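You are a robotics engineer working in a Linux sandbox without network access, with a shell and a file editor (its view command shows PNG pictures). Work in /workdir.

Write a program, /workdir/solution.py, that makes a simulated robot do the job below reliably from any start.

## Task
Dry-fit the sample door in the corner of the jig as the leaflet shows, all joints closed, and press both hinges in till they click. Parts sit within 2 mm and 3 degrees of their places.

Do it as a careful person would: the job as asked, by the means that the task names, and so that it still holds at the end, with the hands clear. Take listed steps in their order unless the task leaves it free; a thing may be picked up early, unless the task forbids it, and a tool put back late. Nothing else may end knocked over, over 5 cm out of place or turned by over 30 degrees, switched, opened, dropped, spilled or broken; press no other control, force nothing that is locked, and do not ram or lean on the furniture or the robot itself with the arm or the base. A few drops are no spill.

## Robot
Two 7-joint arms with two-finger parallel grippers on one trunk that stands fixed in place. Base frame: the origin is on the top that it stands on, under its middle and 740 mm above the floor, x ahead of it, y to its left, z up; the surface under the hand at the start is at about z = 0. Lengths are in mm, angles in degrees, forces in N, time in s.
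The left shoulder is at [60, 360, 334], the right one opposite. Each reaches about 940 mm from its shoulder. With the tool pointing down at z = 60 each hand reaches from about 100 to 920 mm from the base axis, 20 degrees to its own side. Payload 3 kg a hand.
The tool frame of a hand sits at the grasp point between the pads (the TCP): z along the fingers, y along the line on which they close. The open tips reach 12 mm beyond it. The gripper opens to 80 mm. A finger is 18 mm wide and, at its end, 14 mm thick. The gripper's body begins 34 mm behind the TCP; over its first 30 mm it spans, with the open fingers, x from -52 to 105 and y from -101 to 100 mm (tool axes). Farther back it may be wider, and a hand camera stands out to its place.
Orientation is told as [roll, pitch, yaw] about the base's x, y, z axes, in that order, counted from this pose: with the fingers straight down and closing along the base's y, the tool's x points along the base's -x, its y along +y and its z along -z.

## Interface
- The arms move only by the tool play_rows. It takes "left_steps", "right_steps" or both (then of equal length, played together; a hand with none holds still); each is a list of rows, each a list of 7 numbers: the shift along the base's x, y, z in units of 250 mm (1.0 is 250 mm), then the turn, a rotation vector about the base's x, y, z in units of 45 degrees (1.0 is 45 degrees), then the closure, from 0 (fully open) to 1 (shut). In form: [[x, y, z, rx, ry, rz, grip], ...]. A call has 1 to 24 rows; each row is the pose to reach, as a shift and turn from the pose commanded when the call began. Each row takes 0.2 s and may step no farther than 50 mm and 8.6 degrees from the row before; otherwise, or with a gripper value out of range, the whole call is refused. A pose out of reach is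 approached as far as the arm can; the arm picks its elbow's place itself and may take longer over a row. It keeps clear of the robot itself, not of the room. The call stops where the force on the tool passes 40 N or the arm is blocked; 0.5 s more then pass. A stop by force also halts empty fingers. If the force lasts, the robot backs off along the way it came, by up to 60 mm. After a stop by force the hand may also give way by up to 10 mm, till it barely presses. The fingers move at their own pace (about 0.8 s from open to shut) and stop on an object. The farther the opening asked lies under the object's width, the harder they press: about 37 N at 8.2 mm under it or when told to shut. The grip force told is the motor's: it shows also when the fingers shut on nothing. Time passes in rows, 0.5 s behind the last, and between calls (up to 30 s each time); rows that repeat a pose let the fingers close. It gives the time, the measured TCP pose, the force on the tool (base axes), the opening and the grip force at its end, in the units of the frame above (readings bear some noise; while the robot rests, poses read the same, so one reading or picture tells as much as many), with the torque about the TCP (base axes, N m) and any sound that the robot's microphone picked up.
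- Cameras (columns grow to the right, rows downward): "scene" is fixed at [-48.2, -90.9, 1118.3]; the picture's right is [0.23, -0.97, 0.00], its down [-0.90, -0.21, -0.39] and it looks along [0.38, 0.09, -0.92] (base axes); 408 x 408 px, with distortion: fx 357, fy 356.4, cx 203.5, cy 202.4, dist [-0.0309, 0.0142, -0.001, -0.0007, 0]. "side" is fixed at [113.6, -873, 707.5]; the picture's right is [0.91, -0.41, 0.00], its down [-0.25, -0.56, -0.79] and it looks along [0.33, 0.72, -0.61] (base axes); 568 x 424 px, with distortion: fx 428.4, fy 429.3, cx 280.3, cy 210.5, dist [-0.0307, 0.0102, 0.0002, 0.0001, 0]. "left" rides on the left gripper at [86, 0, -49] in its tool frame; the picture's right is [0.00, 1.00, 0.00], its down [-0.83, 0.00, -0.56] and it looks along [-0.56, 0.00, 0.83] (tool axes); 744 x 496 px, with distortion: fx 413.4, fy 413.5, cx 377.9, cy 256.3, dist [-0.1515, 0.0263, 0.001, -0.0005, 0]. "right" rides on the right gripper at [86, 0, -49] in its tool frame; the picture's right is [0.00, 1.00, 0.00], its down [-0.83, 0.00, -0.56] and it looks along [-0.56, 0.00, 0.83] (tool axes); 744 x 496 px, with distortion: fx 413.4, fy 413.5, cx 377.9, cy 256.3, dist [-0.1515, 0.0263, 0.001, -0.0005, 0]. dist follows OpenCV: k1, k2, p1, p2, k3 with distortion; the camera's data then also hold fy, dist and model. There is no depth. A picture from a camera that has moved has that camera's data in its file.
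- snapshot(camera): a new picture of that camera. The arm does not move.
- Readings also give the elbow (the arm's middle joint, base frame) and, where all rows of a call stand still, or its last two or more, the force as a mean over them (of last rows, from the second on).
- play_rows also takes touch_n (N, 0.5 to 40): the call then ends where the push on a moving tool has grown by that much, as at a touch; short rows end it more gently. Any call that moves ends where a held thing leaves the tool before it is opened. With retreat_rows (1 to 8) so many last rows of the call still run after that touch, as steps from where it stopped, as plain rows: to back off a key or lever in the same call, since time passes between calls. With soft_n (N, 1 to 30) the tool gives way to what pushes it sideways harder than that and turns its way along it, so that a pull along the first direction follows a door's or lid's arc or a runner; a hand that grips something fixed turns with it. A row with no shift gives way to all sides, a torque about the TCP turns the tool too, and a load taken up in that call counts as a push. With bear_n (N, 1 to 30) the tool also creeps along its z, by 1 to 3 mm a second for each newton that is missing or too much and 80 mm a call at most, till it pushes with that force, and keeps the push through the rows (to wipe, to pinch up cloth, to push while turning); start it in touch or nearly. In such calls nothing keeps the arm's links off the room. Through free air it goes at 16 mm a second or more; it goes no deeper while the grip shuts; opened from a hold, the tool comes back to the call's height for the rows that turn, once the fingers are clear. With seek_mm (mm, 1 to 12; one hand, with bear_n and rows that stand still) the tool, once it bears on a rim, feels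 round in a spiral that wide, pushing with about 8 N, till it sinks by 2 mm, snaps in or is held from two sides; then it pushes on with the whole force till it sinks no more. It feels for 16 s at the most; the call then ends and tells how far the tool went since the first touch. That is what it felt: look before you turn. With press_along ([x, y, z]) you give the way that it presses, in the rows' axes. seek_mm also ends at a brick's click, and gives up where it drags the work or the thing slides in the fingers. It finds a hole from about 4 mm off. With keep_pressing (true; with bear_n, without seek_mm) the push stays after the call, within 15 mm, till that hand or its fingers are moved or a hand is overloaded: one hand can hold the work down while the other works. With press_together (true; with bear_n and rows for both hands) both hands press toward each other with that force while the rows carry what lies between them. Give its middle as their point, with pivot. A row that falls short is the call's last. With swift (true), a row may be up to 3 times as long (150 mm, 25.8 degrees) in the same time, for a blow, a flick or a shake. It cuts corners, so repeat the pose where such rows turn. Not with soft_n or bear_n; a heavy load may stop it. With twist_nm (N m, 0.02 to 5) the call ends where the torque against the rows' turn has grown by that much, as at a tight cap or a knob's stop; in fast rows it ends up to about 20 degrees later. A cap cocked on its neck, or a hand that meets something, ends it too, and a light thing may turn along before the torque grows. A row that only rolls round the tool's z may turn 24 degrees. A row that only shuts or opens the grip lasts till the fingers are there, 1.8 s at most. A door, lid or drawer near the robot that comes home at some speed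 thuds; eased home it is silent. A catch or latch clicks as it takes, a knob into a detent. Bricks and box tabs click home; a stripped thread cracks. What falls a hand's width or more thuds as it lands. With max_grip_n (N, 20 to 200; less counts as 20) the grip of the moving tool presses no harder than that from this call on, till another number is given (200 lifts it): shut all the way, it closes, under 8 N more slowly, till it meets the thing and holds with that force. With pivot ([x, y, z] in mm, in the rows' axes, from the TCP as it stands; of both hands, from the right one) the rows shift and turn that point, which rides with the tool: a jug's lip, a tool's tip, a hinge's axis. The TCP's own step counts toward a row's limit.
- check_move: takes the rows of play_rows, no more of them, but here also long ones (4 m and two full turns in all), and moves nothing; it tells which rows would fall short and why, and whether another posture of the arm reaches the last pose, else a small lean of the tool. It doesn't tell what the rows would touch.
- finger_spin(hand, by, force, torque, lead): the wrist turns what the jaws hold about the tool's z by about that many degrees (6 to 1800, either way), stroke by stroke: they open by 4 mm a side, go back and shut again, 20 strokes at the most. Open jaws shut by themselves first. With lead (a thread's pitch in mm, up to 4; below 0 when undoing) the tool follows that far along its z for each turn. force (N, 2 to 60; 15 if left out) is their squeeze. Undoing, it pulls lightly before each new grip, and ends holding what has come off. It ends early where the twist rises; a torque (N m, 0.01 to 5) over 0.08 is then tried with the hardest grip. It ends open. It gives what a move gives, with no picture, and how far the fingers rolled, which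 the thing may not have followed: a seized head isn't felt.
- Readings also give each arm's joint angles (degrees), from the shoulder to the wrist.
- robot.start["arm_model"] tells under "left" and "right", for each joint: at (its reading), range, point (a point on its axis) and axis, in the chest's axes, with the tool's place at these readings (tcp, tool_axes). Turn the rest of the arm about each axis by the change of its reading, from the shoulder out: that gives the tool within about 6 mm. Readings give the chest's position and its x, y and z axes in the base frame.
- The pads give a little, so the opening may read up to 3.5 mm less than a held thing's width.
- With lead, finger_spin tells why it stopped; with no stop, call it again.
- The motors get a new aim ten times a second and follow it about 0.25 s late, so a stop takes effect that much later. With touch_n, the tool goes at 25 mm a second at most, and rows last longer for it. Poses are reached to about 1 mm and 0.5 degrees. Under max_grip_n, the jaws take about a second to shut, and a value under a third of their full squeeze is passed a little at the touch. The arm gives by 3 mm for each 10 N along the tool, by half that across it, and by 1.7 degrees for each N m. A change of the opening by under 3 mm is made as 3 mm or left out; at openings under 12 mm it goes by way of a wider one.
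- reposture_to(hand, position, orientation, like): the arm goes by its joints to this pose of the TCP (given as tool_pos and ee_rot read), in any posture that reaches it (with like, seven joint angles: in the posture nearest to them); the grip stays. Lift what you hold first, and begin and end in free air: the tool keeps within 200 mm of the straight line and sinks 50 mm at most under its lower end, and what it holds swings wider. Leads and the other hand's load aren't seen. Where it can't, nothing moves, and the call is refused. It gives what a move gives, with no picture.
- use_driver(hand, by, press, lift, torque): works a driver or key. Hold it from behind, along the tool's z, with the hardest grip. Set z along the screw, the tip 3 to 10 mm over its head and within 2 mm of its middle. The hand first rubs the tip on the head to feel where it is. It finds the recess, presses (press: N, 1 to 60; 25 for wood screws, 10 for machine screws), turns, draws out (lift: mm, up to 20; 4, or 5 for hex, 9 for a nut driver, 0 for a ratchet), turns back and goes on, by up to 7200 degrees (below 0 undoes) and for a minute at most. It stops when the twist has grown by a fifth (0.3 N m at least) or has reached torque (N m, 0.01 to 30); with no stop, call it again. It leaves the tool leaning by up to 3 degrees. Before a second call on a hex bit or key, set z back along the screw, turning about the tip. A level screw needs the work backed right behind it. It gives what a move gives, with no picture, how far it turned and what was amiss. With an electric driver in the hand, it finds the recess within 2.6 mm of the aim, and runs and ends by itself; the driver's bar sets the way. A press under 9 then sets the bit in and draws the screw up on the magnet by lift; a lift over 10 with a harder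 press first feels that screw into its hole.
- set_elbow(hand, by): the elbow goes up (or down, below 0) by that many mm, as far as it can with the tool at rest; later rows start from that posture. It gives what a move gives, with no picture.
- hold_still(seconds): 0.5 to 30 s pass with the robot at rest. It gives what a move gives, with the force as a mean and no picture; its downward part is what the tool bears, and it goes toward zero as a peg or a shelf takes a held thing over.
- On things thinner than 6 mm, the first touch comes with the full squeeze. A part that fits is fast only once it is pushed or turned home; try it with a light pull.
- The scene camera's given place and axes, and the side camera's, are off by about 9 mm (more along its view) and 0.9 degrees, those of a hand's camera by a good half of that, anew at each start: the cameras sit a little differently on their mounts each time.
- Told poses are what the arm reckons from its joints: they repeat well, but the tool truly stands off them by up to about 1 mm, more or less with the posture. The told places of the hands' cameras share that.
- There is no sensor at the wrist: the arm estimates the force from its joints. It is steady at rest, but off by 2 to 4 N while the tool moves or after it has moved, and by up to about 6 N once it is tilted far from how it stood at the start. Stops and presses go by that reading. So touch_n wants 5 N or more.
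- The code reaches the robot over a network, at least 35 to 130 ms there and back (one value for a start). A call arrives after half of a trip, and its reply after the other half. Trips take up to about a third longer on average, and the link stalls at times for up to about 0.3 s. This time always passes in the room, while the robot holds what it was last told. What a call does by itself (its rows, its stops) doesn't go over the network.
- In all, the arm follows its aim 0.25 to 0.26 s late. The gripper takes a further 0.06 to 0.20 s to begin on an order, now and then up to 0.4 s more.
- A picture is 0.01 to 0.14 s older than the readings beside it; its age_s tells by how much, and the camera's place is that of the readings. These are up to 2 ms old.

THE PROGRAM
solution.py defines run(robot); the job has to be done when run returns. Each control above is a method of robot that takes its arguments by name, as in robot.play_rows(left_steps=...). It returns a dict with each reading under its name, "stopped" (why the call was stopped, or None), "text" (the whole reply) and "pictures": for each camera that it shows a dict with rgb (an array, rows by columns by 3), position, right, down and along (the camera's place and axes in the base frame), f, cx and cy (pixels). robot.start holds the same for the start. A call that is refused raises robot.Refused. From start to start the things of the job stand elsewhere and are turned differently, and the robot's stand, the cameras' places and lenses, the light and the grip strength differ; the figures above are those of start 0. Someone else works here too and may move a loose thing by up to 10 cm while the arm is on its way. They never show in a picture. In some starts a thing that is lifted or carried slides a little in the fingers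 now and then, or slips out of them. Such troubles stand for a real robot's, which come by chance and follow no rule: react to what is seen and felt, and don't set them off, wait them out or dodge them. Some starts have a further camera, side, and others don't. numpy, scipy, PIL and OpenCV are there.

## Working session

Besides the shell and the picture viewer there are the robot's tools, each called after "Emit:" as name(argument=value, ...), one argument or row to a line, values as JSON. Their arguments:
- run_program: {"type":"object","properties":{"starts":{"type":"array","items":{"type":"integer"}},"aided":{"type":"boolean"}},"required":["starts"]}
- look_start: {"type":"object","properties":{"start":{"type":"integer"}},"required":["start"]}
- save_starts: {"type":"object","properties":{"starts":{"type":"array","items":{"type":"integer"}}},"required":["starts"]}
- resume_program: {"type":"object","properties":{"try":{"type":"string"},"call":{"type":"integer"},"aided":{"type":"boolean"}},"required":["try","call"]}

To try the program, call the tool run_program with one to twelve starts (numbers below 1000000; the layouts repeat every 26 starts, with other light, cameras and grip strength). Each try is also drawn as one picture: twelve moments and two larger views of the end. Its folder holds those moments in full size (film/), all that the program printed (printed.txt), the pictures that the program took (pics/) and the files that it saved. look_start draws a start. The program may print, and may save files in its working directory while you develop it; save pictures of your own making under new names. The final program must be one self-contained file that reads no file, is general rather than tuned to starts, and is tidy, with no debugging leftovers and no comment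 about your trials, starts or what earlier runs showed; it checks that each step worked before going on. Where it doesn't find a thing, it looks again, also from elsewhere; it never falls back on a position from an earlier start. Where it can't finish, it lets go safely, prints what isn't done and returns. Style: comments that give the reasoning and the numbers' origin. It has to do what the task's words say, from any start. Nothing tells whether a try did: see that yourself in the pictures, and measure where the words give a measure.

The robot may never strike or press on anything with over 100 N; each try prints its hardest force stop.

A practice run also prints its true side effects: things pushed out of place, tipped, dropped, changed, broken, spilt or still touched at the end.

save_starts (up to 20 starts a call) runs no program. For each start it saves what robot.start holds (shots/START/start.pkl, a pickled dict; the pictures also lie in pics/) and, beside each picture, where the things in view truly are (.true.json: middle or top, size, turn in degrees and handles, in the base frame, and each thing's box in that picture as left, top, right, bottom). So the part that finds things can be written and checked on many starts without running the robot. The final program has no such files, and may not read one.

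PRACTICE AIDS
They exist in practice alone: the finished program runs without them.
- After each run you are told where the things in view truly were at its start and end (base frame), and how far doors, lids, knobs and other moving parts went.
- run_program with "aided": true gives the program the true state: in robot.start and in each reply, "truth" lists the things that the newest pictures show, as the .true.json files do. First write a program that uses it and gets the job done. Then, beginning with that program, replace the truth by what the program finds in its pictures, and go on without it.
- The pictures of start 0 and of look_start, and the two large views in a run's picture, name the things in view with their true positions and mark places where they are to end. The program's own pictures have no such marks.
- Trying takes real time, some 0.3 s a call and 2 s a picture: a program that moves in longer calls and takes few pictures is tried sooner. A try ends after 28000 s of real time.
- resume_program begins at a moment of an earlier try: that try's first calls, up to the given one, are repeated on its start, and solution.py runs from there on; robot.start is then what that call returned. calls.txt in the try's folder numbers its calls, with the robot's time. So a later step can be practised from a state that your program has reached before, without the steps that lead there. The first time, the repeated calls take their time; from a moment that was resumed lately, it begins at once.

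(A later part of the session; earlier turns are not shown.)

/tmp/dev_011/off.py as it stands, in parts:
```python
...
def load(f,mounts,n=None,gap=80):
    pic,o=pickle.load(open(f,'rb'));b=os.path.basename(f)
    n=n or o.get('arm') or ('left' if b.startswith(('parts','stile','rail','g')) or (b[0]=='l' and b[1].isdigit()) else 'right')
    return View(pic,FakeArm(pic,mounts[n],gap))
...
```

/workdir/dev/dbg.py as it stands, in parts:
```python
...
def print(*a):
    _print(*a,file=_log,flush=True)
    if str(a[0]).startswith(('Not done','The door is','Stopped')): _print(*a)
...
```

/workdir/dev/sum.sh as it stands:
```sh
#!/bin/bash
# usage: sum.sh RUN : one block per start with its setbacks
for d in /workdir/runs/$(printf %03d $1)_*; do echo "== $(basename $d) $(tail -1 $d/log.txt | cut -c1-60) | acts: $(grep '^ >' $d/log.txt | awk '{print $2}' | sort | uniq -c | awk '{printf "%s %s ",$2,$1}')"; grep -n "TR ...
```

```bash
cd /workdir; dev/sum.sh 30 6; cut -c1-170 runs/030_start133/log.txt | head -90
```

```text
== 030_start128 The door is closed and both hinges have clicked in. | acts: lay 8 press_in 2 push 5 search 2 slide 4 stage 2 stand_up 3 
52:  TROUBLE the left hand was stopped near [208. 259.  68.]: stopped in row 6 (left hand): the held thing lef
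91:  TROUBLE the left hand was stopped near [128. 157.  81.]: stopped in row 4 (left hand): the held thing lef
t993 REVIEW (-0.6 0.5 -0.1) (-0.0 -0.2 0.1) (0.0 0.0 0.0) (0.0 0.0 0.0) (0.0 0.0 0.0) (0.0 0.0 0.0) (-0.0 -0.1 -0.0) (-0.1 0.6 0.1)
== 030_start129 The door is closed and both hinges have clicked in. | acts: lay 9 press_in 2 push 5 search 1 slide 4 stage 2 stand_up 2 
57:  TROUBLE the fingers met something on their way down
117:  TROUBLE no arm reaches there
t1032 REVIEW (-0.7 1.0 -0.0) (0.0 0.0 0.1) (0.0 0.0 0.0) (0.0 0.0 0.0) (0.0 0.0 0.0) (0.0 0.0 0.0) (-0.0 -0.4 -0.0) (-0.1 0.3 0.0)
== 030_start130 The door is closed and both hinges have clicked in. | acts: lay 8 press_in 2 push 5 slide 6 stage 2 stand_up 2 
t952 REVIEW (-0.7 0.1 -0.0) (0.0 0.0 0.1) (0.0 0.0 0.0) (0.0 0.0 0.0) (0.0 0.0 0.0) (0.0 0.0 0.0) (0.0 0.2 -0.0) (-0.1 0.4 0.1)
== 030_start131 The door is closed and both hinges have clicked in. | acts: lay 9 press_in 2 push 5 search 3 slide 5 stage 3 stand_up 4 
16:  TROUBLE the right arm was stopped: stopped (right hand): the held thing left the tool; the commanded pose
64:  TROUBLE the grip missed
93:  TROUBLE the right arm was stopped: stopped (right hand): the held thing left the tool; the commanded pose
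115:  TROUBLE the right hand was stopped near [128. 145.  82.]: stopped in row 4 (right hand): the held thing 
160:  TROUBLE no arm reaches there
t1116 REVIEW (-0.0 1.0 0.0) (-0.0 -0.1 -0.1) (0.0 0.0 0.0) (0.0 0.0 0.0) (0.0 0.0 0.0) (0.0 0.0 0.0) (0.0 0.5 -0.0) (0.4 0.3 -0.1)
== 030_start132 The door is closed and both hinges have clicked in. | acts: lay 10 press_in 2 push 5 search 1 slide 6 stage 2 stand_up 2 
24:  TROUBLE the left arm was stopped: stopped (left hand): the held thing left the tool; the commanded pose i
68:  TROUBLE the rail is not where it was
t1070 REVIEW (-0.1 0.3 0.1) (-0.0 -0.2 -0.0) (0.0 0.0 0.0) (0.0 0.0 0.0) (0.0 0.0 0.0) (0.0 0.0 0.0) (0.0 -0.0 -0.1) (0.4 -0.0 -0.0)
== 030_start133 Not done: slat 2, slat 3, slat 4, second rail, plain stile,  | acts: lay 17 push 1 search 2 slide 2 
26:  TROUBLE the rail is not where it was
48:  TROUBLE the left arm was stopped: stopped (left hand): the held thing left the tool; the commanded pose i
57:  TROUBLE the fingers met something on their way down
63:  TROUBLE the fingers met something on their way down
69:  TROUBLE the fingers met something on their way down
75:  TROUBLE the fingers met something on their way down
t697 REVIEW (-0.4 0.1 -0.1) (-0.5 0.0 -0.0) (-0.5 0.7 -0.3)
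== 030_start134 The door is closed and both hinges have clicked in. | acts: lay 8 press_in 2 push 5 slide 4 stage 2 stand_up 2 
59:  TROUBLE the slat 4 has jammed
t952 REVIEW (-0.3 0.9 -0.1) (0.0 0.4 -0.0) (0.0 0.0 0.0) (0.0 0.0 0.0) (0.0 0.0 0.0) (0.0 0.0 0.0) (0.0 0.9 -0.1) (-0.1 0.5 -0.0)
== 030_start135 The door is closed and both hinges have clicked in. | acts: lay 8 press_in 2 push 4 search 1 slide 4 stage 2 stand_up 2 
t1066 REVIEW (-0.4 0.3 0.2) (-0.0 -0.0 0.1) (0.0 0.0 0.0) (0.0 0.0 0.0) (0.0 0.0 0.0) (0.0 0.0 0.0) (0.0 0.4 0.0) (0.0 0.1 0.1)
== 030_start136 The door is closed and both hinges have clicked in. | acts: lay 8 press_in 2 push 4 slide 4 stage 2 stand_up 2 
t942 REVIEW (-0.7 0.4 -0.3) (0.0 -0.3 -0.1) (0.0 0.0 0.0) (0.0 0.0 0.0) (0.0 0.0 0.0) (0.0 0.0 0.0) (0.0 -0.0 -0.1) (-0.2 0.5 -0.0)
== 030_start137 The door is closed and both hinges have clicked in. | acts: lay 8 press_in 2 push 4 search 1 slide 5 stage 2 stand_up 2 
26:  TROUBLE the fingers met something on their way down
t994 REVIEW (-0.6 0.6 0.1) (0.0 0.1 0.2) (0.0 0.0 0.0) (0.0 0.0 0.0) (0.0 0.0 0.0) (0.0 0.0 0.0) (-0.0 0.4 -0.2) (0.1 0.8 0.1)
== 030_start138 The door is closed and both hinges have clicked in. | acts: lay 8 press_in 2 push 7 search 1 slide 7 stage 3 stand_up 2 
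84:  TROUBLE the right hand was stopped near [-128.  580.   94.]: stopped in row 7 (right hand): the held thin
140:  TROUBLE no arm reaches there
143:  TROUBLE no arm reaches there
t984 REVIEW (0.5 1.1 0.1) (-0.0 0.5 0.1) (0.0 0.0 0.0) (0.0 0.0 0.0) (0.0 0.0 0.0) (0.0 0.0 0.0) (0.0 0.0 -0.1) (0.4 0.3 -0.3)
== 030_start139 The door is closed and both hinges have clicked in. | acts: lay 9 press_in 2 push 4 slide 4 stage 2 stand_up 2 
1:  TROUBLE no arm reaches there
24:  TROUBLE the left arm was stopped: stopped (left hand): the held thing left the tool; the commanded pose i
100:  TROUBLE something is in the way where a part is to be set down
t980 REVIEW (-0.4 0.6 -0.1) (0.0 -0.1 0.0) (0.0 0.0 0.0) (0.0 0.0 0.0) (0.0 0.0 0.0) (0.0 0.0 0.0) (0.0 -0.3 -0.1) (0.1 0.8 -0.0)
  fit calibrate [1, 2, 3, 4, 5, 6, 7] [-14.3  -4.2   0. ] y0.2 t0.0 moved [-0.2  0.   0. ] s1.00 w1.00 k0.13 [0.09, 1.3, -15.41, -0.64, -0.23, -0.12]
  fit calibrate [8, 9, 10, 11, 12, 13, 14] [-15.  -3.   0.] y-0.2 t0.0 moved [-0.2  0.1  0. ] s0.97 w0.92 k0.14 [0.84, 1.25, 13.05, 0.41, 0.15, 0.66]
  fit find_leaflet [15] [-46.7 111.4   0. ] y90.0 t63.0 moved [1.3 7.4 0. ] s0.58 w0.23 k1.22 
 found bored stile [143.2 -90.   19. ] y178.9 t0.0
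 found plain stile [ 132.6 -187.    19. ] y177.2 t0.0
 found rail [ 213.4 -284.6   19. ] y3.7 t0.0
 found rail [   1.6 -279.7   19. ] y177.9 t0.0
 found slat [166.8 502.9  18. ] y74.5 t0.0
 found slat [301.4 464.2  18. ] y74.4 t0.0
 found slat [234.6 485.4  18. ] y73.3 t0.0
 found slat [100. 524.  18.] y73.3 t0.0
 found hinge [-35.8 493.6  17.5] y135.7 t107.5
 found hinge [-216.3  401.9   17.5] y75.5 t107.5
t118 bored stile offset [115.24, -242.76, -12.0] yaw 88.97  t0.0
 > lay
  move l t149 aim [ 33.  166.5  36.7] d [ 0.3 -0.5  0.3] F [ 4.8 -0.7 13.3] gap 56.5 J [47, 28, -11, 130, -16, 35, -38]  
t156 bored stile offset [5.21, 12.47, 0.0] yaw 0.05  t0.0
 > slide [0. 0.]
t175 bored stile offset [-0.06, 0.03, 0.0] yaw -0.06  t0.0
t176 REVIEW (-0.5 -0.0 -0.0)
 groove rail [   2.  -279.9   19. ] y177.9 t0.0 True
t182 first rail offset [-126.51, -308.36, -12.0] yaw -2.13  t0.0
 > lay
  best measure [28] [  -1.8 -277.4   19. ] y174.3 t0.0 moved [-3.8  2.5  0. ] s0.02 w0.00 k63.25
  fit measure [28] [  -1.8 -277.4   19. ] y173.8 t0.1 moved [-0. -0. -0.] s0.02 w0.00 k63.25 
  TROUBLE the rail is not where it was
  best measure [29] [   2.  -277.7   19. ] y178.5 t0.0 moved [0.1 2.2 0. ] s0.02 w0.00 k63.25
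  fit measure [29] [   2.  -277.5   19. ] y178.8 t0.0 moved [0.  0.2 0. ] s0.02 w0.00 k63.25 
 > search
 groove rail [ -79.8 -260.8   19. ] y176.8 t0.0 True
t206 first rail offset [-208.31, -289.35, -12.0] yaw -3.23  t0.0
t208 REVIEW (-0.5 -0.0 -0.0)
t212 first rail offset [-209.03, -289.81, -12.0] yaw -3.32  t0.0
 > lay
t247 first rail offset [23.26, 12.47, 0.0] yaw -0.00  t0.0
 > slide [0. 0.]
t270 first rail offset [-0.31, 0.18, 0.0] yaw 0.04  t0.0
t273 REVIEW (-0.1 0.1 0.1) (-0.2 0.2 -0.0)
t276 slat 1 offset [31.15, 371.16, -6.6] yaw -16.72  t0.0
 > lay
  OTHER POSTURE r [45, 1, -28, 159, -21, 28, -37] [22, 1, -5, 159, -21, 29, -37]
t310 slat 1 offset [27.51, 0.3, 0.0] yaw -0.02  t0.0
 > push 0 [0. 0.]
t331 slat 1 offset [-0.51, 0.53, 0.0] yaw -0.27  t0.0
t332 REVIEW (0.0 0.2 -0.0) (0.0 0.2 -0.0) (-0.4 0.5 -0.2)
t338 slat 2 offset [57.7, 350.27, -6.6] yaw -15.49  t0.0
 > lay
  TROUBLE the left arm was stopped: stopped (left hand): the held thing left the tool; the commanded pose is now the measured one
  best measure [47] [169.2 436.  100.8] y75.8 t0.3 moved [ 7.1 -1.   0. ] s0.31 w0.00 k63.25
  fit measure [47] [168.1 436.7  85.1] y75.1 t10.4 moved [ -1.1   0.6 -15.7] s0.49 w0.00 k63.25 
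 > search
t373 slat 2 offset [52.67, 280.09, -6.6] yaw -14.11  t0.0
t375 REVIEW (0.2 0.0 0.1) (0.3 -0.1 0.1) (-0.3 0.5 -0.1)
t377 slat 2 offset [52.7, 280.27, -6.6] yaw -14.12  t0.0
 > lay
  move l t390 aim [161.6 433.7  30.1] d [ 0.2 -0.   0. ] F [ 0.4 -0.9  1.5] gap 47.8 J [69, 38, -6, 114, 8, 29, -47] stopped in row 3 (left hand): the force on the tool c
  TROUBLE the fingers met something on their way down
t402 slat 2 offset [50.67, 280.54, -6.6] yaw -14.05  t0.0
t407 REVIEW (-0.2 0.2 -0.0) (0.0 -0.0 -0.1) (-0.5 0.6 -0.2)
t411 slat 2 offset [51.48, 280.31, -6.6] yaw -14.02  t0.0
 > lay
  move l t430 aim [157.9 418.8  30.1] d [-0.  -0.1  0. ] F [ 1.2 -1.5  1.4] gap 47.8 J [51, 37, 10, 116, -12, 28, -35] stopped in row 3 (left hand): the force on the tool
  TROUBLE the fingers met something on their way down
t435 slat 2 offset [52.51, 280.33, -6.6] yaw -14.12  t0.0
t442 REVIEW (-0.6 0.1 -0.1) (-0.6 -0.1 -0.0) (-0.7 0.7 -0.2)
t447 slat 2 offset [52.91, 280.41, -6.6] yaw -14.09  t0.0
 > lay
  move l t457 aim [161.2 433.9  30.2] d [-0.2  0.1  0. ] F [ 0.4 -0.8  1.5] gap 47.8 J [65, 38, -2, 114, 3, 29, -44] stopped in row 3 (left hand): the force on the tool c
  TROUBLE the fingers met something on their way down
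t467 slat 2 offset [50.42, 280.73, -6.6] yaw -14.04  t0.0
t469 REVIEW (-0.3 0.0 0.1) (-0.1 0.2 -0.0) (-0.4 0.6 -0.2)
t471 slat 2 offset [50.92, 280.66, -6.6] yaw -13.96  t0.0
 > lay
  move l t489 aim [161.3 433.5  30.1] d [-0.1  0.1  0. ] F [ 0.8 -1.4  1.7] gap 47.8 J [54, 38, 8, 114, -10, 29, -35] stopped in row 3 (left hand): the force on the tool 
  TROUBLE the fingers met something on their way down
t493 slat 2 offset [52.7, 280.6, -6.6] yaw -14.06  t0.0
t498 REVIEW (-0.5 0.1 -0.0) (-0.5 -0.1 0.0) (-0.6 0.7 -0.3)
t505 slat 2 offset [52.84, 280.17, -6.6] yaw -14.10  t0.0
 > lay
  move l t516 aim [161.4 433.5  30.3] d [-0.2  0.1  0. ] F [-0.  -1.2  0.8] gap 47.8 J [70, 38, -7, 114, 8, 29, -47] stopped in row 3 (left hand): the force on the tool c
  TROUBLE the fingers met something on their way down
t526 slat 2 offset [50.81, 280.36, -6.6] yaw -14.00  t0.0
t529 REVIEW (-0.0 -0.2 0.1) (0.1 0.1 0.1) (-0.2 0.4 -0.2)
t531 slat 2 offset [50.42, 280.26, -6.6] yaw -14.05  t0.0
 > lay
  move l t548 aim [157.6 419.   29.9] d [-0.2  0.   0. ] F [ 1.5 -1.4  1. ] gap 47.8 J [51, 37, 10, 116, -12, 28, -34] stopped in row 3 (left hand): the force on the tool
  TROUBLE the fingers met something on their way down
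t554 slat 2 offset [51.94, 281.12, -6.6] yaw -14.15  t0.0
t560 REVIEW (0.1 0.1 0.0) (-0.0 -0.0 0.0) (-0.5 0.5 -0.2)
t570 slat 2 offset [50.59, 280.88, -6.6] yaw -14.06  t0.0
```

View /workdir/runs/030_start133/film.png

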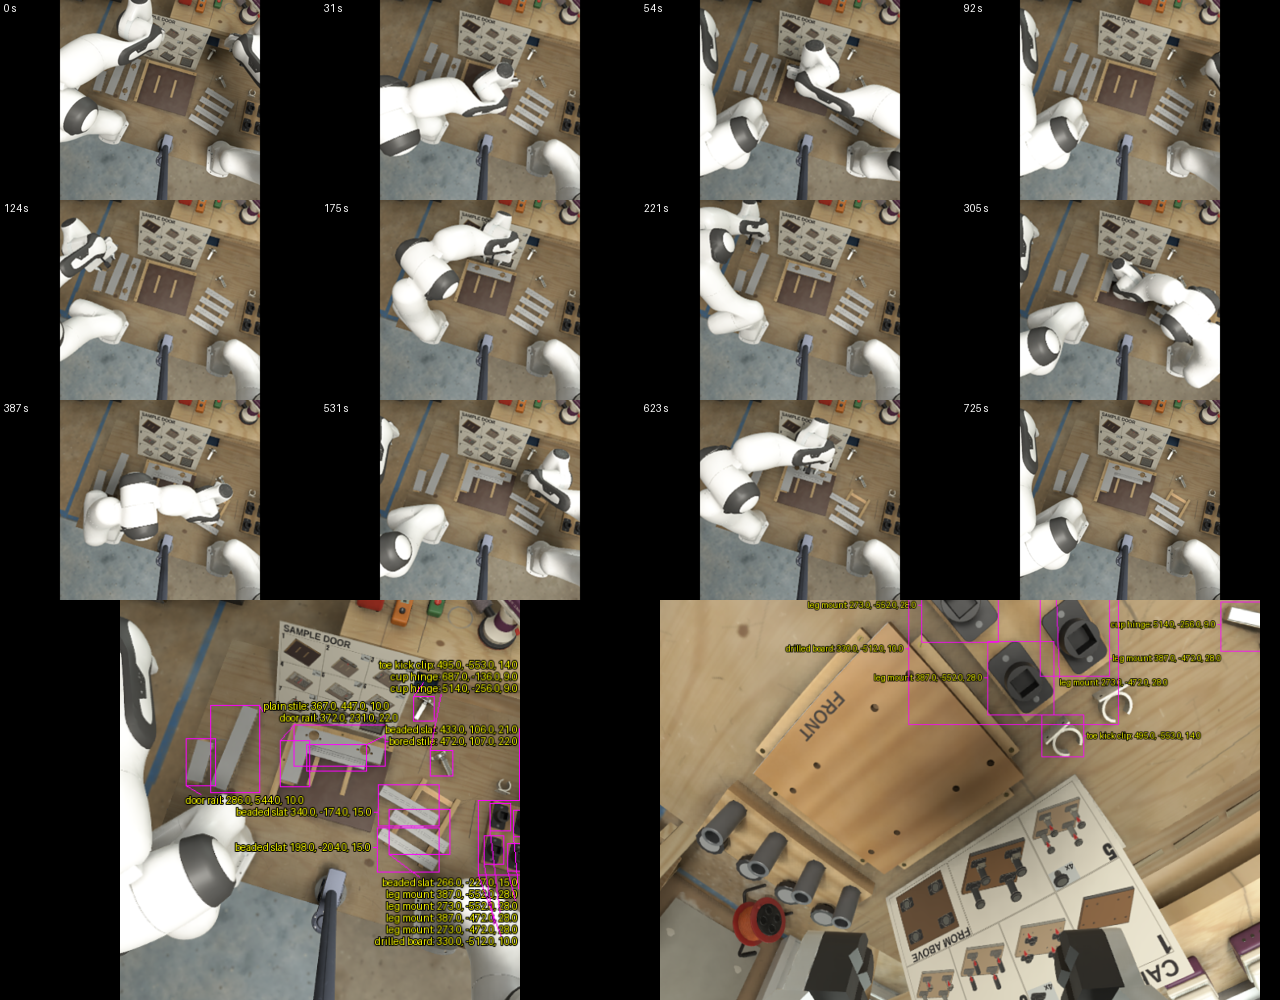

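```bash
cd /workdir; cat dev/off2.py; grep -c snapshot runs/030_start133/calls.txt; grep -n "snapshot" runs/030_start133/calls.txt | sed -n '48,58p' | cut -c1-100; sed -n '90,140p' runs/030_start133/log.txt | cut -c1-150
```

```text
exec(open('/workdir/dev/off.py').read())
KINDS={k.name:k for k in (BORED_STILE,PLAIN_STILE,RAIL,SLAT,HINGE)}
class A: pass
def rundir(run):
    a,_,b=str(run).partition('_');return glob.glob(f'/workdir/runs/{int(a):03d}_'+(f'start{b}' if b else '*'))[0]
def lv(run,n):
    d=pickle.load(open(rundir(run)+'/v%03d.pkl'%n,'rb'));a=A();a.frame=Pose(*d['frame']);a.mount=d['mount'];a.pose=Pose(*d['pose']);a.gap=d['gap'];a.name=d['name']
    v=View(d['pic'],a);v.things=[(KINDS[k],Pose(p,R),f) for k,p,R,f in d['things']];v.n=n;v.raw=d['pic']['rgb'];return v
def lab(im,t): return cv2.putText(im,str(t),(5,22),0,.7,(0,0,255),2)
def sheet(run,ns,cols=3,f=.7,over=True):
    vs=[lv(run,n) for n in ns];tile([lab(draw(v,[(k.shape,p) for k,p,_ in v.things] if over else [],f),v.n) for v in vs],cols)
if __name__=='__main__' and len(sys.argv)>2:
    ns=[int(x) for x in sys.argv[2].split(',')];sheet(sys.argv[1],ns,1 if len(ns)==1 else 2 if len(ns)<=4 else 3,float(sys.argv[3]) if len(sys.argv)>3 else (1 if len(ns)<=4 else .7),len(sys.argv)<5)
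97
249:249 367.8 s snapshot
252:252 370.9 s snapshot
254:254 373.1 s snapshot
256:256 374.8 s snapshot
258:258 377.3 s snapshot
262:262 386.9 s snapshot
270:270 401.9 s snapshot
274:274 407.3 s snapshot
277:277 411.2 s snapshot
283:283 426.7 s snapshot
289:289 435.3 s snapshot
t570 slat 2 offset [50.59, 280.88, -6.6] yaw -14.06  t0.0
 > lay
  move l t593 aim [161.4 432.9  30. ] d [0.4 0.3 0. ] F [ 1.  -1.9  2.3] gap 47.8 J [20, 50, 43, 110, -52, 42, -190] stopped in row 3 (left hand): the
  TROUBLE the fingers met something on their way down
t597 slat 2 offset [52.81, 280.66, -6.6] yaw -14.19  t0.0
t600 REVIEW (0.0 0.1 0.1) (-0.1 -0.0 0.0) (-0.5 0.4 -0.1)
t603 slat 2 offset [52.74, 280.87, -6.6] yaw -14.15  t0.0
 > lay
  move l t611 aim [157.5 418.9  30.3] d [-0.9 -0.5  0. ] F [ 0.7 -1.1  0.9] gap 47.8 J [62, 36, -1, 116, 2, 28, -44] stopped in row 3 (left hand): the
  TROUBLE the fingers met something on their way down
t617 slat 2 offset [52.84, 280.48, -6.6] yaw -14.08  t0.0
t623 REVIEW (-0.3 0.1 -0.1) (-0.2 -0.0 -0.0) (-0.5 0.7 -0.2)
t625 slat 2 offset [52.27, 281.38, -6.6] yaw -14.16  t0.0
 > lay
  move l t635 aim [157.5 418.9  30.4] d [-0.4  0.3  0. ] F [ 0.7 -1.4 -0.3] gap 47.8 J [57, 36, 4, 116, -6, 28, -39] stopped in row 3 (left hand): the
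  TROUBLE the fingers met something on their way down
t643 slat 2 offset [50.5, 280.15, -6.6] yaw -14.08  t0.0
t646 REVIEW (-0.3 0.1 0.1) (-0.2 0.1 0.0) (-0.5 0.5 -0.1)
t649 slat 2 offset [50.39, 280.22, -6.6] yaw -13.96  t0.0
 > lay
  move l t665 aim [165.  447.9  30.1] d [-0.1  0.   0. ] F [ 1.1 -0.8  1.2] gap 47.8 J [58, 39, 6, 111, -6, 30, -36] stopped in row 3 (left hand): the
  TROUBLE the fingers met something on their way down
t670 slat 2 offset [52.83, 280.76, -6.6] yaw -14.12  t0.0
t675 REVIEW (-0.3 0.1 -0.1) (-0.4 0.1 -0.0) (-0.5 0.7 -0.3)
t678 slat 2 offset [52.03, 280.85, -6.6] yaw -14.15  t0.0
 > lay
  move l t689 aim [157.7 419.4  30.1] d [-0.  -0.3  0. ] F [ 0.4 -1.9  1.7] gap 47.8 J [56, 36, 5, 116, -6, 28, -39] stopped in row 3 (left hand): the
  TROUBLE the fingers met something on their way down
t694 slat 2 offset [52.37, 280.95, -6.6] yaw -14.16  t0.0
t697 REVIEW (-0.4 0.1 -0.1) (-0.5 0.0 -0.0) (-0.5 0.7 -0.3)
t699 slat 2 offset [51.97, 280.65, -6.6] yaw -14.15  t0.0
 > lay
  move l t716 aim [165.  447.8  30. ] d [-0.1 -0.7  0. ] F [ 1.7 -1.9  0.9] gap 47.8 J [22, 51, 42, 108, -51, 42, -190] stopped in row 3 (left hand): 
  TROUBLE the fingers met something on their way down
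Stopped: the fingers met something on their way down.
Not done: slat 2, slat 3, slat 4, second rail, plain stile, first hinge, second hinge, a last look that shows all joints closed
```

```bash
cd /workdir; python3 dev/off2.py 30_133 52,53,56,57 0.85
```

```text
(no output)
```

View /tmp/l.png

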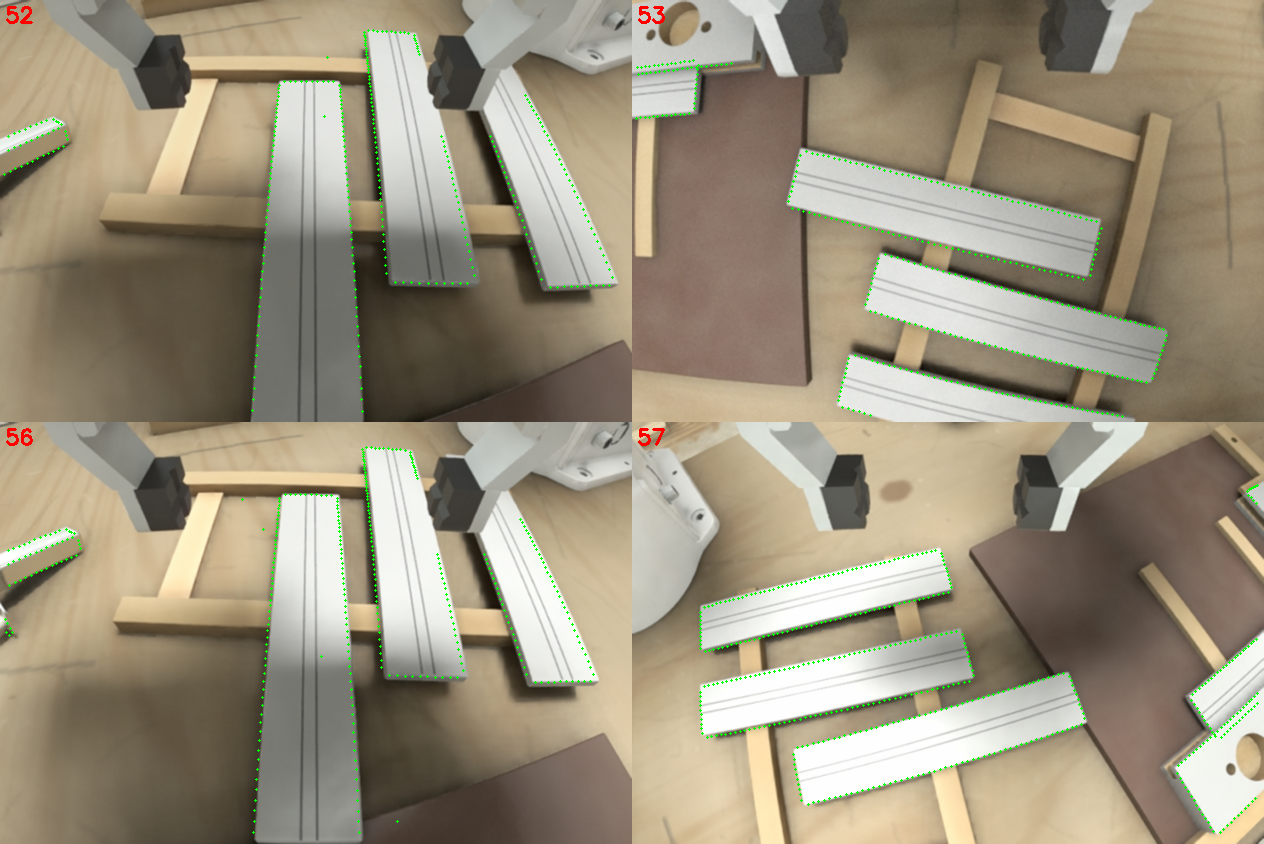

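```bash
cd /workdir; s(){ echo "=== $1"; sed -n "$2p" runs/030_start$1/log.txt | cut -c1-${3:-165}; }; s 129 50,66; s 137 18,36; s 134 48,70; s 139 92,112; grep -n "passed\|40 N" runs/030_start131/log.txt | cut -c1-250 | head
```

```text
=== 129
 > push 0 [0. 0.]
t548 slat 4 offset [-1.03, 0.26, 0.0] yaw 0.06  t0.0
t550 REVIEW (-0.7 0.5 0.0) (-0.5 0.2 0.0) (-0.0 1.0 0.0) (-0.0 1.9 0.0) (0.0 -0.3 -0.0) (-1.2 0.6 0.1)
 groove rail [ 237.5 -261.    19. ] y-0.3 t0.0 True
t563 second rail offset [109.05, -537.55, -12.0] yaw -0.29  t0.0
 > lay
  move l t579 aim [ 237.6 -260.4   33.9] d [-0.3  0.3  0. ] F [-2.2  0.9  2.3] gap 65.0 J [63, 62, -67, 155, 59, 62, -68] stopped in row 3 (left hand): the force on 
  TROUBLE the fingers met something on their way down
  best measure [58] [ 237.6 -260.4   19. ] y-0.1 t0.0 moved [0. 0. 0.] s0.00 w0.00 k63.25
  fit measure [58] [ 237.6 -260.4   19. ] y-0.1 t0.0 moved [0. 0. 0.] s0.00 w0.00 k63.25 
 > search
 groove rail [ 185.5 -289.1   19. ] y-0.1 t0.0 True
t596 second rail offset [57.04, -565.64, -12.0] yaw -0.12  t0.0
t600 REVIEW (-0.7 0.4 -0.0) (-0.6 0.1 0.1) (-0.0 1.1 0.0) (0.0 1.9 -0.0) (0.0 -0.2 0.0) (-1.2 0.7 0.1)
t603 second rail offset [57.65, -565.9, -12.0] yaw -0.17  t0.0
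 > lay
t642 second rail offset [22.82, 24.82, 0.0] yaw -0.29  t0.0
=== 137
t195 bored stile offset [0.5, 0.38, 0.0] yaw -0.06  t0.0
t197 REVIEW (-0.8 0.1 0.0)
 groove rail [  -6.9 -279.9   19. ] y172.8 t0.0 True
t204 first rail offset [-135.45, -308.36, -12.0] yaw -7.21  t0.0
 > lay
t235 first rail offset [23.69, 10.95, 0.0] yaw 0.16  t0.0
 > slide [0. 0.]
  move r t248 aim [151.4  39.2  43.6] d [ 0.  -0.7  0. ] F [-0.2 -0.2  1.5] gap 64.8 J [57, 42, 6, 103, -7, 36, 68] stopped in row 2 (right hand): the force on the t
  TROUBLE the fingers met something on their way down
  best measure [31] [151.4  40.6  31. ] y-179.7 t0.0 moved [-0.   1.3  0. ] s0.04 w0.00 k63.25
  fit measure [31] [151.4  40.7  31. ] y-179.5 t0.0 moved [-0.   0.1 -0. ] s0.04 w0.00 k63.25 
 > search
 groove rail [180.2  51.5  31. ] y-179.5 t0.0 True
t268 first rail offset [51.7, 23.02, 0.0] yaw 0.49  t0.0
t270 REVIEW (-0.8 0.2 -0.1)
t272 first rail offset [51.76, 22.86, 0.0] yaw 0.66  t0.0
 > slide [0. 0.]
t296 first rail offset [-0.24, 0.22, 0.0] yaw 0.03  t0.0
t299 REVIEW (-0.8 0.1 0.1) (0.0 -0.2 0.2)
=== 134
 > push 0 [0. 0.]
t460 slat 3 offset [0.07, 0.91, 0.0] yaw -0.26  t0.0
t461 REVIEW (-0.1 0.1 -0.0) (0.1 -0.2 -0.1) (-0.0 0.9 -0.0) (-0.0 0.5 0.0) (0.5 0.8 -0.2)
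t466 slat 4 offset [113.51, 370.29, -6.6] yaw 17.33  t0.0
 > lay
  best measure [52] [209.2 152.8  24.6] y-89.5 t0.0 moved [0.1 0.3 0. ] s0.85 w0.14 k1.28
t513 slat 4 offset [20.12, 0.37, 0.0] yaw 0.46  t0.0
 > push 0 [0. 0.]
  move r t527 aim [228.6 152.4  29.1] d [0.  0.3 0.4] F [ 0.9 -0.9  0.5] gap 50.0 J [58, 28, 6, 133, -9, 19, 71] stopped in row 8 (right hand): the force on the tool
  best measure [53] [194.5 153.1  24.6] y94.3 t0.0 moved [-5.4  0.3  0. ] s1.00 w1.00 k0.83
t531 slat 4 offset [5.43, 0.72, 0.0] yaw 4.27  t0.0
  TROUBLE the slat 4 has jammed
t532 slat 4 offset [5.47, 0.66, 0.0] yaw 4.28  t0.0
t534 REVIEW (-0.4 0.2 0.1) (-0.5 0.1 -0.1) (-0.0 1.0 0.0) (-0.0 0.6 0.1) (-0.8 0.9 0.7)
t535 slat 4 offset [6.17, 0.59, 0.0] yaw 4.17  t0.0
 > push 0 [0. 0.]
t544 slat 4 offset [0.38, 1.2, 0.0] yaw 0.67  t0.0
t546 REVIEW (-0.4 0.2 0.1) (-0.3 0.0 -0.1) (-0.0 1.0 0.1) (-0.0 0.6 0.3) (-1.0 0.9 0.7) (0.4 1.1 0.7)
  best measure [60] [ 346.9 -262.7   19. ] y20.6 t0.0 moved [-3.6  3.8  0. ] s0.91 w1.00 k0.56
 groove rail [ 350.5 -266.4   19. ] y-159.5 t0.0 True
t556 second rail offset [222.0, -542.93, -12.0] yaw -159.54  t0.0
 > lay
  glide cost 7.0
=== 139
  move l t851 aim [12.8 62.4 86.3] d [-0.8  0.6  4.7] F [ 1.6  1.5 12.2] gap 18.0 J [-66, 54, 78, 147, -78, 54, 74]  
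  HEARD snap t852 [-0.5 -0.8 14.9]
  move l t852 aim [12.8 62.4 84.3] d [-1.   0.5  5.4] F [-0.5 -0.8 14.9] gap 18.0 J [-66, 54, 78, 147, -78, 55, 74]  
t864 REVIEW (-0.5 0.3 0.0) (-0.0 -0.0 0.1) (0.0 0.0 0.0) (0.0 0.0 0.0) (0.0 0.0 0.0) (0.0 0.0 0.0) (0.0 -0.4 -0.0) (-0.1 0.8 0.1)
t872 hinge [-61.5 490.8  17.5] y-30.7 t107.5
 > stage
  gap0 r t886 aim [-84.8 451.4  15.4] d [-0.2  0.5 -0.2] F [ 0.8  1.  -0.2] gap 18.0 J [14, 30, 4, 133, -7, 17, -35]  
  move r t896 aim [156.5 161.   60.6] d [ 0.3 -0.   0. ] F [ 1.   0.8 -0.1] gap 16.8 J [51, 24, 11, 133, -11, 23, -19] stopped in row 3 (right hand): the force on th
  TROUBLE something is in the way where a part is to be set down
  move r t897 aim [156.5 161.   60.6] d [ 0.3 -0.1  0. ] F [1.  1.7 0. ] gap 16.8 J [51, 24, 11, 133, -11, 23, -19] stopped in row 3 (right hand): the force on the t
  best measure [83] [161.8 203.9  62.6] y-0.0 t107.4 moved [ 4.9 -2.5  0. ] s0.33 w0.13 k0.22
t903 hinge [156.3 206.5  41.8] y0.9 t105.3
t905 REVIEW (-0.7 0.4 0.0) (0.0 0.0 0.0) (0.0 0.0 0.0) (0.0 0.0 0.0) (0.0 0.0 0.0) (0.0 0.0 0.0) (0.0 -0.4 -0.0) (-0.1 0.8 0.0)
t906 hinge [156.5 206.4  41.8] y0.8 t105.3
 > stand_up
  best measure [86] [156.7 205.9  41.8] y1.1 t105.3 moved [ 0.2 -0.5  0. ] s0.63 w0.53 k0.23
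  gap0 r t918 aim [157.8 146.2  42.5] d [0.1 0.7 0.1] F [0.6 1.4 3.4] gap 17.6 J [32, 64, 50, 88, -50, 102, 7]  
t942 hinge [110.  280.2  42.5] y25.5 t0.0
 > press_in
  gap0 l t958 aim [104.  289.9 101.2] d [ 0.2  0.  -0.1] F [-0.   0.5  0.8] gap 18.0 J [34, 15, 18, 140, -10, 26, -3]  
  best line_up [89] [ 21.3 242.7  59.1] y89.9 t0.8 moved [-0.6 -0.4  0.2] s0.84 w0.67 k0.57
17:  move r t169 aim [ 32.6 167.4  45.1] d [0. 0. 0.] F [1.7 0.9 4.9] gap 0.0 J [52, 29, -9, 130, 45, 18, 92] stopped in row 6 (right hand): the force on the tool passed its limit at 40 
18:   TEXT stopped in row 6 (right hand): the force on the tool passed its limit at 40 N (the readings are from after the stop); the commanded pose is now the measured one | right joints allow a turn about the tool's z of: [30.0, -360.0] / stops so f
114:   TEXT stopped in row 4 (right hand): the held thing left the tool; the commanded pose is now the measured one | right joints allow a turn about the tool's z of: [160.0, -200.0] / stops so far: 1, the hardest at 40 N / stopped in row 4 (right ha
```

```bash
cd /workdir; s(){ echo "=== $1"; sed -n "$2p" runs/030_start$1/log.txt | cut -c1-${3:-150}; }; s 138 30,150 | grep -v "fit \|best "
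```

```text
=== 138
 > lay
t270 slat 1 offset [26.63, -0.02, 0.0] yaw 0.13  t0.0
 > push 0 [0. 0.]
t290 slat 1 offset [-0.63, 0.08, 0.0] yaw 0.08  t0.0
t291 REVIEW (-0.1 0.4 -0.0) (-0.4 0.2 -0.1) (-0.8 0.0 0.0)
t296 slat 2 offset [51.43, 340.66, -6.6] yaw 27.48  t0.0
 > lay
t336 slat 2 offset [22.67, -0.47, 0.0] yaw 0.18  t0.0
 > push 0 [0. 0.]
t349 slat 2 offset [-0.18, -0.17, 0.0] yaw 0.29  t0.0
t351 REVIEW (-0.7 0.4 0.0) (-0.6 0.0 -0.0) (-0.0 0.2 0.1) (-0.8 -0.3 0.4)
t357 slat 3 offset [72.53, 374.61, -6.6] yaw 26.27  t0.0
 > lay
t402 slat 3 offset [22.59, 0.21, 0.0] yaw 0.36  t0.0
 > push 0 [0. 0.]
t425 slat 3 offset [-1.24, -0.05, 0.0] yaw 0.19  t0.0
t426 REVIEW (0.1 0.5 0.0) (-0.2 0.5 -0.1) (0.0 -0.1 0.1) (-0.0 -0.5 -0.1) (-1.3 0.1 -0.1)
t431 slat 4 offset [95.75, 404.16, -6.6] yaw 27.43  t0.0
 > lay
  glide cost inf
  REFUSED r [-47, 57, 78, 125, 114, -12, -79] [-23, 36, 59, 122, 72, 14, -51] own 182 room 27 it found no way there; nothing moved
  REFUSED r [-47, 57, 78, 125, 114, -12, -79] [1, 14, 40, 119, 33, 40, -25] own 187 room 106 it found no way there; nothing moved
  REFUSED r [-47, 57, 78, 125, 114, -12, -79] [26, -7, 21, 115, -7, 66, 1] own 127 room 194 it found no way there; nothing moved
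t474 slat 4 offset [17.46, 1.03, 0.0] yaw -0.70  t0.0
 > push 0 [0. 0.]
t488 slat 4 offset [-0.72, 1.94, 0.0] yaw 0.23  t0.0
t490 REVIEW (-0.9 0.7 0.0) (-0.2 0.3 0.3) (0.0 0.8 -0.2) (-0.0 0.1 0.1) (0.0 0.7 -0.1) (-0.9 2.1 0.1)
 groove rail [ 270.3 -286.2   19. ] y5.0 t0.0 True
t503 second rail offset [141.77, -562.67, -12.0] yaw 4.97  t0.0
 > lay
t543 second rail offset [23.22, 26.46, 0.0] yaw -0.00  t0.0
 > slide [0. 0.]
t564 second rail offset [1.03, 1.08, 0.0] yaw 0.10  t0.0
 > slide [-0.7 -0.8]
t581 second rail offset [0.19, 0.91, 0.0] yaw 0.03  t0.0
 > slide [-0.7 -1.4]
t598 second rail offset [0.17, 0.26, 0.0] yaw 0.11  t0.0
t601 REVIEW (-0.8 0.8 0.1) (-0.6 0.3 -0.0) (0.0 0.0 0.0) (0.0 0.0 0.0) (0.0 0.0 0.0) (-1.1 1.2 0.0) (-0.6 0.5 0.0)
 groove plain stile [ 121.9 -178.7   19. ] y179.4 t0.0 True
t608 plain stile offset [-106.64, -331.17, -12.0] yaw -90.55  t0.0
 > lay
  glide cost 11.0
t658 plain stile offset [28.59, 12.92, 0.0] yaw -0.31  t0.0
 > slide [0. 0.]
t682 plain stile offset [-0.2, 0.83, 0.0] yaw 0.09  t0.0
 > slide [ 0.  -0.6]
t698 plain stile offset [-0.21, 0.79, 0.0] yaw 0.07  t0.0
t700 REVIEW (-0.9 0.6 0.1) (0.0 0.3 0.2) (0.0 0.0 0.0) (0.0 0.0 0.0) (0.0 0.0 0.0) (0.0 0.0 0.0) (-0.0 0.7 -0.2) (-0.1 0.7 0.1)
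t704 hinge [-98.7 545.7  17.5] y-139.4 t107.5
 > stage
  gap0 r t716 aim [-128.6  580.3   16.8] d [ 0.3 -0.4  0.3] F [ 1.1 -0.1 -0.6] gap 18.1 J [10, 40, -9, 108, 29, 48, 28]  
  move r t718 aim [-128.4  579.9   94.2] d [0. 0. 0.] F [ 0.7 -0.5 -2.3] gap 0.0 J [11, 31, -11, 111, 26, 55, 32] stopped in row 7 (right hand): the h
   TEXT stopped in row 7 (right hand): the held thing left the tool; the commanded pose is now the measured one | right joints allow a turn about the 
  TROUBLE the right hand was stopped near [-128.  580.   94.]: stopped in row 7 (right hand): the held thing left the tool; the commanded pose is now 
 > search
t736 hinge [-142.2  605.5   17.5] y-130.6 t107.5
t740 REVIEW (-0.9 0.7 0.1) (-0.0 0.4 0.3) (0.0 0.0 0.0) (0.0 0.0 0.0) (0.0 0.0 0.0) (0.0 0.0 0.0) (-0.0 0.8 -0.1) (-0.4 0.9 0.1)
t744 hinge [-142.1  605.9   17.5] y-130.4 t107.5
 > stage
  gap0 r t757 aim [-176.6  635.4   16. ] d [ 0.5 -0.1 -0.1] F [0.7 1.  2.1] gap 18.1 J [17, 42, -17, 115, 13, 18, 34]  
t778 hinge [127.7 206.4  41.8] y0.5 t107.5
 > stand_up
  gap0 r t793 aim [127.3 147.7  42.6] d [ 0.4 -0.2  0.3] F [-0.1 -0.   3.6] gap 17.6 J [42, 58, 28, 80, -39, 97, -8]  
  move r t807 aim [102.1 296.9 101.9] d [0.2 0.  0. ] F [ 1.8 -5.2 -3.8] gap 17.5 J [-50, 63, 67, 144, 5, 22, -110] stopped in row 5 (right hand): the
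t815 hinge [109.4 281.   42.5] y23.3 t0.0
 > press_in
  gap0 l t829 aim [105.4 292.4 101.2] d [-0.4 -0.3  0.3] F [-0.3 -0.7 -0.6] gap 18.1 J [49, 18, 0, 134, 0, 28, -16]  
  lineup [ 0.9 -0.1  0.4] [10.9 63.1 90.1] y-0.2 t179.1
  inserted [-0.3  0.5  2.2] l t840 aim [10.9 63.5 92.6] d [-0.4  0.  -0.3] F [-0.4  0.2 -1.3] gap 18.1 J [12, 13, 8, 146, -6, 21, 26]  
  move l t844 aim [10.9 63.5 84.6] d [-1.2  0.   6.3] F [ 0.7 -2.  12.8] gap 18.1 J [12, 13, 8, 145, -6, 21, 26]  
  HEARD snap t845 [ 0.7 -3.8 16.6]
  move l t845 aim [10.9 63.5 82.6] d [-1.5  0.   7.2] F [ 0.7 -3.8 16.6] gap 18.1 J [12, 14, 8, 145, -6, 21, 26]  
t850 REVIEW (-0.5 1.2 0.0) (0.0 0.4 -0.0) (0.0 0.0 0.0) (0.0 0.0 0.0) (0.0 0.0 0.0) (0.0 0.0 0.0) (0.0 0.5 -0.1) (-0.4 0.5 0.0)
 > push 1 [-1.5 -1.5]
t868 REVIEW (-0.7 0.6 0.3) (-0.0 0.3 0.3) (0.0 0.0 0.0) (0.0 0.0 0.0) (0.0 0.0 0.0) (0.0 0.0 0.0) (0.3 0.8 -0.1) (-0.3 0.7 0.1)
t873 hinge [-195.4  455.3   17.5] y61.0 t107.5
 > stage
  gap0 r t883 aim [-155.8  432.2   16.8] d [-0.1  0.4 -0.2] F [ 1.5 -0.9 -1.8] gap 18.1 J [-2, 50, 19, 94, -2, 53, 43]  
  glide cost inf
t901 hinge [155.5 206.   41.8] y0.4 t107.5
 > stand_up
  gap0 r t913 aim [155.4 146.1  42.6] d [-0.4 -0.2  0. ] F [-0.4 -0.7  2.9] gap 17.6 J [61, 52, 6, 84, -22, 89, -15]  
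  OTHER POSTURE r [-55, 69, 80, 157, 35, -11, -121] [-55, 67, 72, 159, 0, -11, -92]
t937 hinge [109.7 280.4  42.5] y-1.3 t0.0
 > press_in
  gap0 l t952 aim [110.5 292.3 101.2] d [ 0.5  0.  -0. ] F [ 1.2  0.7 -0.4] gap 18.1 J [28, 19, 20, 134, -14, 29, -30]  
  lineup [2.  0.1 0.3] [ 11.5 243.1  90. ] y-0.2 t179.1
  inserted [-0.4  0.1  2.4] l t964 aim [ 11.2 243.4  92.5] d [-0.1 -0.1 -0.1] F [-0.9  0.5  0.8] gap 18.1 J [48, 23, -9, 127, 6, 29, 35]  
  move l t968 aim [ 11.2 243.4  84.5] d [-0.7  0.2  6.3] F [ 0.7 -3.4 14.3] gap 18.1 J [48, 24, -8, 127, 6, 29, 35]  
  HEARD snap t969 [ 2.  -5.1 16.7]
  move l t969 aim [ 11.2 243.4  82.5] d [-0.9 -0.3  7.1] F [ 2.  -5.1 16.7] gap 18.1 J [48, 24, -8, 127, 6, 28, 35]  
t975 REVIEW (-0.5 1.3 0.1) (0.0 0.6 0.0) (0.0 0.0 0.0) (0.0 0.0 0.0) (0.0 0.0 0.0) (0.0 0.0 0.0) (0.0 0.5 -0.0) (-0.3 0.7 0.1)
 > push 1 [-1.5 -1.5]
  TROUBLE no arm reaches there
t976 REVIEW (-0.5 1.3 -0.1) (0.0 0.5 0.0) (0.0 0.0 0.0) (0.0 0.0 0.0) (0.0 0.0 0.0) (0.0 0.0 0.0) (0.0 0.5 -0.0) (-0.3 0.6 0.1)
 > push 1 [-1.5 -1.5]
  TROUBLE no arm reaches there
t984 REVIEW (0.5 1.1 0.1) (-0.0 0.5 0.1) (0.0 0.0 0.0) (0.0 0.0 0.0) (0.0 0.0 0.0) (0.0 0.0 0.0) (0.0 0.0 -0.1) (0.4 0.3 -0.3)
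The door is closed and both hinges have clicked in.
```

```bash
cd /workdir; python3 -c "
import json;d=json.load(open('shots/25/pics/000_scene.true.json'));print({k:v for k,v in d.items() if k!='things'});print(d['things'][0]);print(d['things'][5])"; ls runs/030_start138 | grep -v '^v' ; ls runs/030_start138/film | head -30; tail -3 runs/030_start138/calls.txt; ls start0/pics
```

```text
{'time_s': 0.0}
{'name': 'bored stile', 'centre': [373.0, 341.0, 10.0], 'size': [305.0, 57.0, 19.0], 'yaw': -3.0, 'tilt': 0, 'foot_top_z': [0.0, 19.0], 'box': [103, 124, 156, 199]}
{'name': 'beaded slat', 'centre': [257.0, -247.0, 15.0], 'size': [209.0, 40.0, 6.0], 'yaw': -75.0, 'tilt': 0, 'foot_top_z': [12.0, 18.0], 'box': [237, 238, 296, 257]}
calls.txt
film
film.png
log.txt
pics
printed.txt
solution.py
00_0s.png
01_30s.png
02_65s.png
03_124s.png
04_174s.png
05_242s.png
06_339s.png
07_464s.png
08_606s.png
09_749s.png
10_876s.png
11_990s.png
683 986.6 s reposture_to
684 988.3 s reposture_to
685 989.9 s reposture_to
000_left.json
000_left.png
000_right.json
000_right.png
000_scene.json
000_scene.png
000_side.json
000_side.png
```

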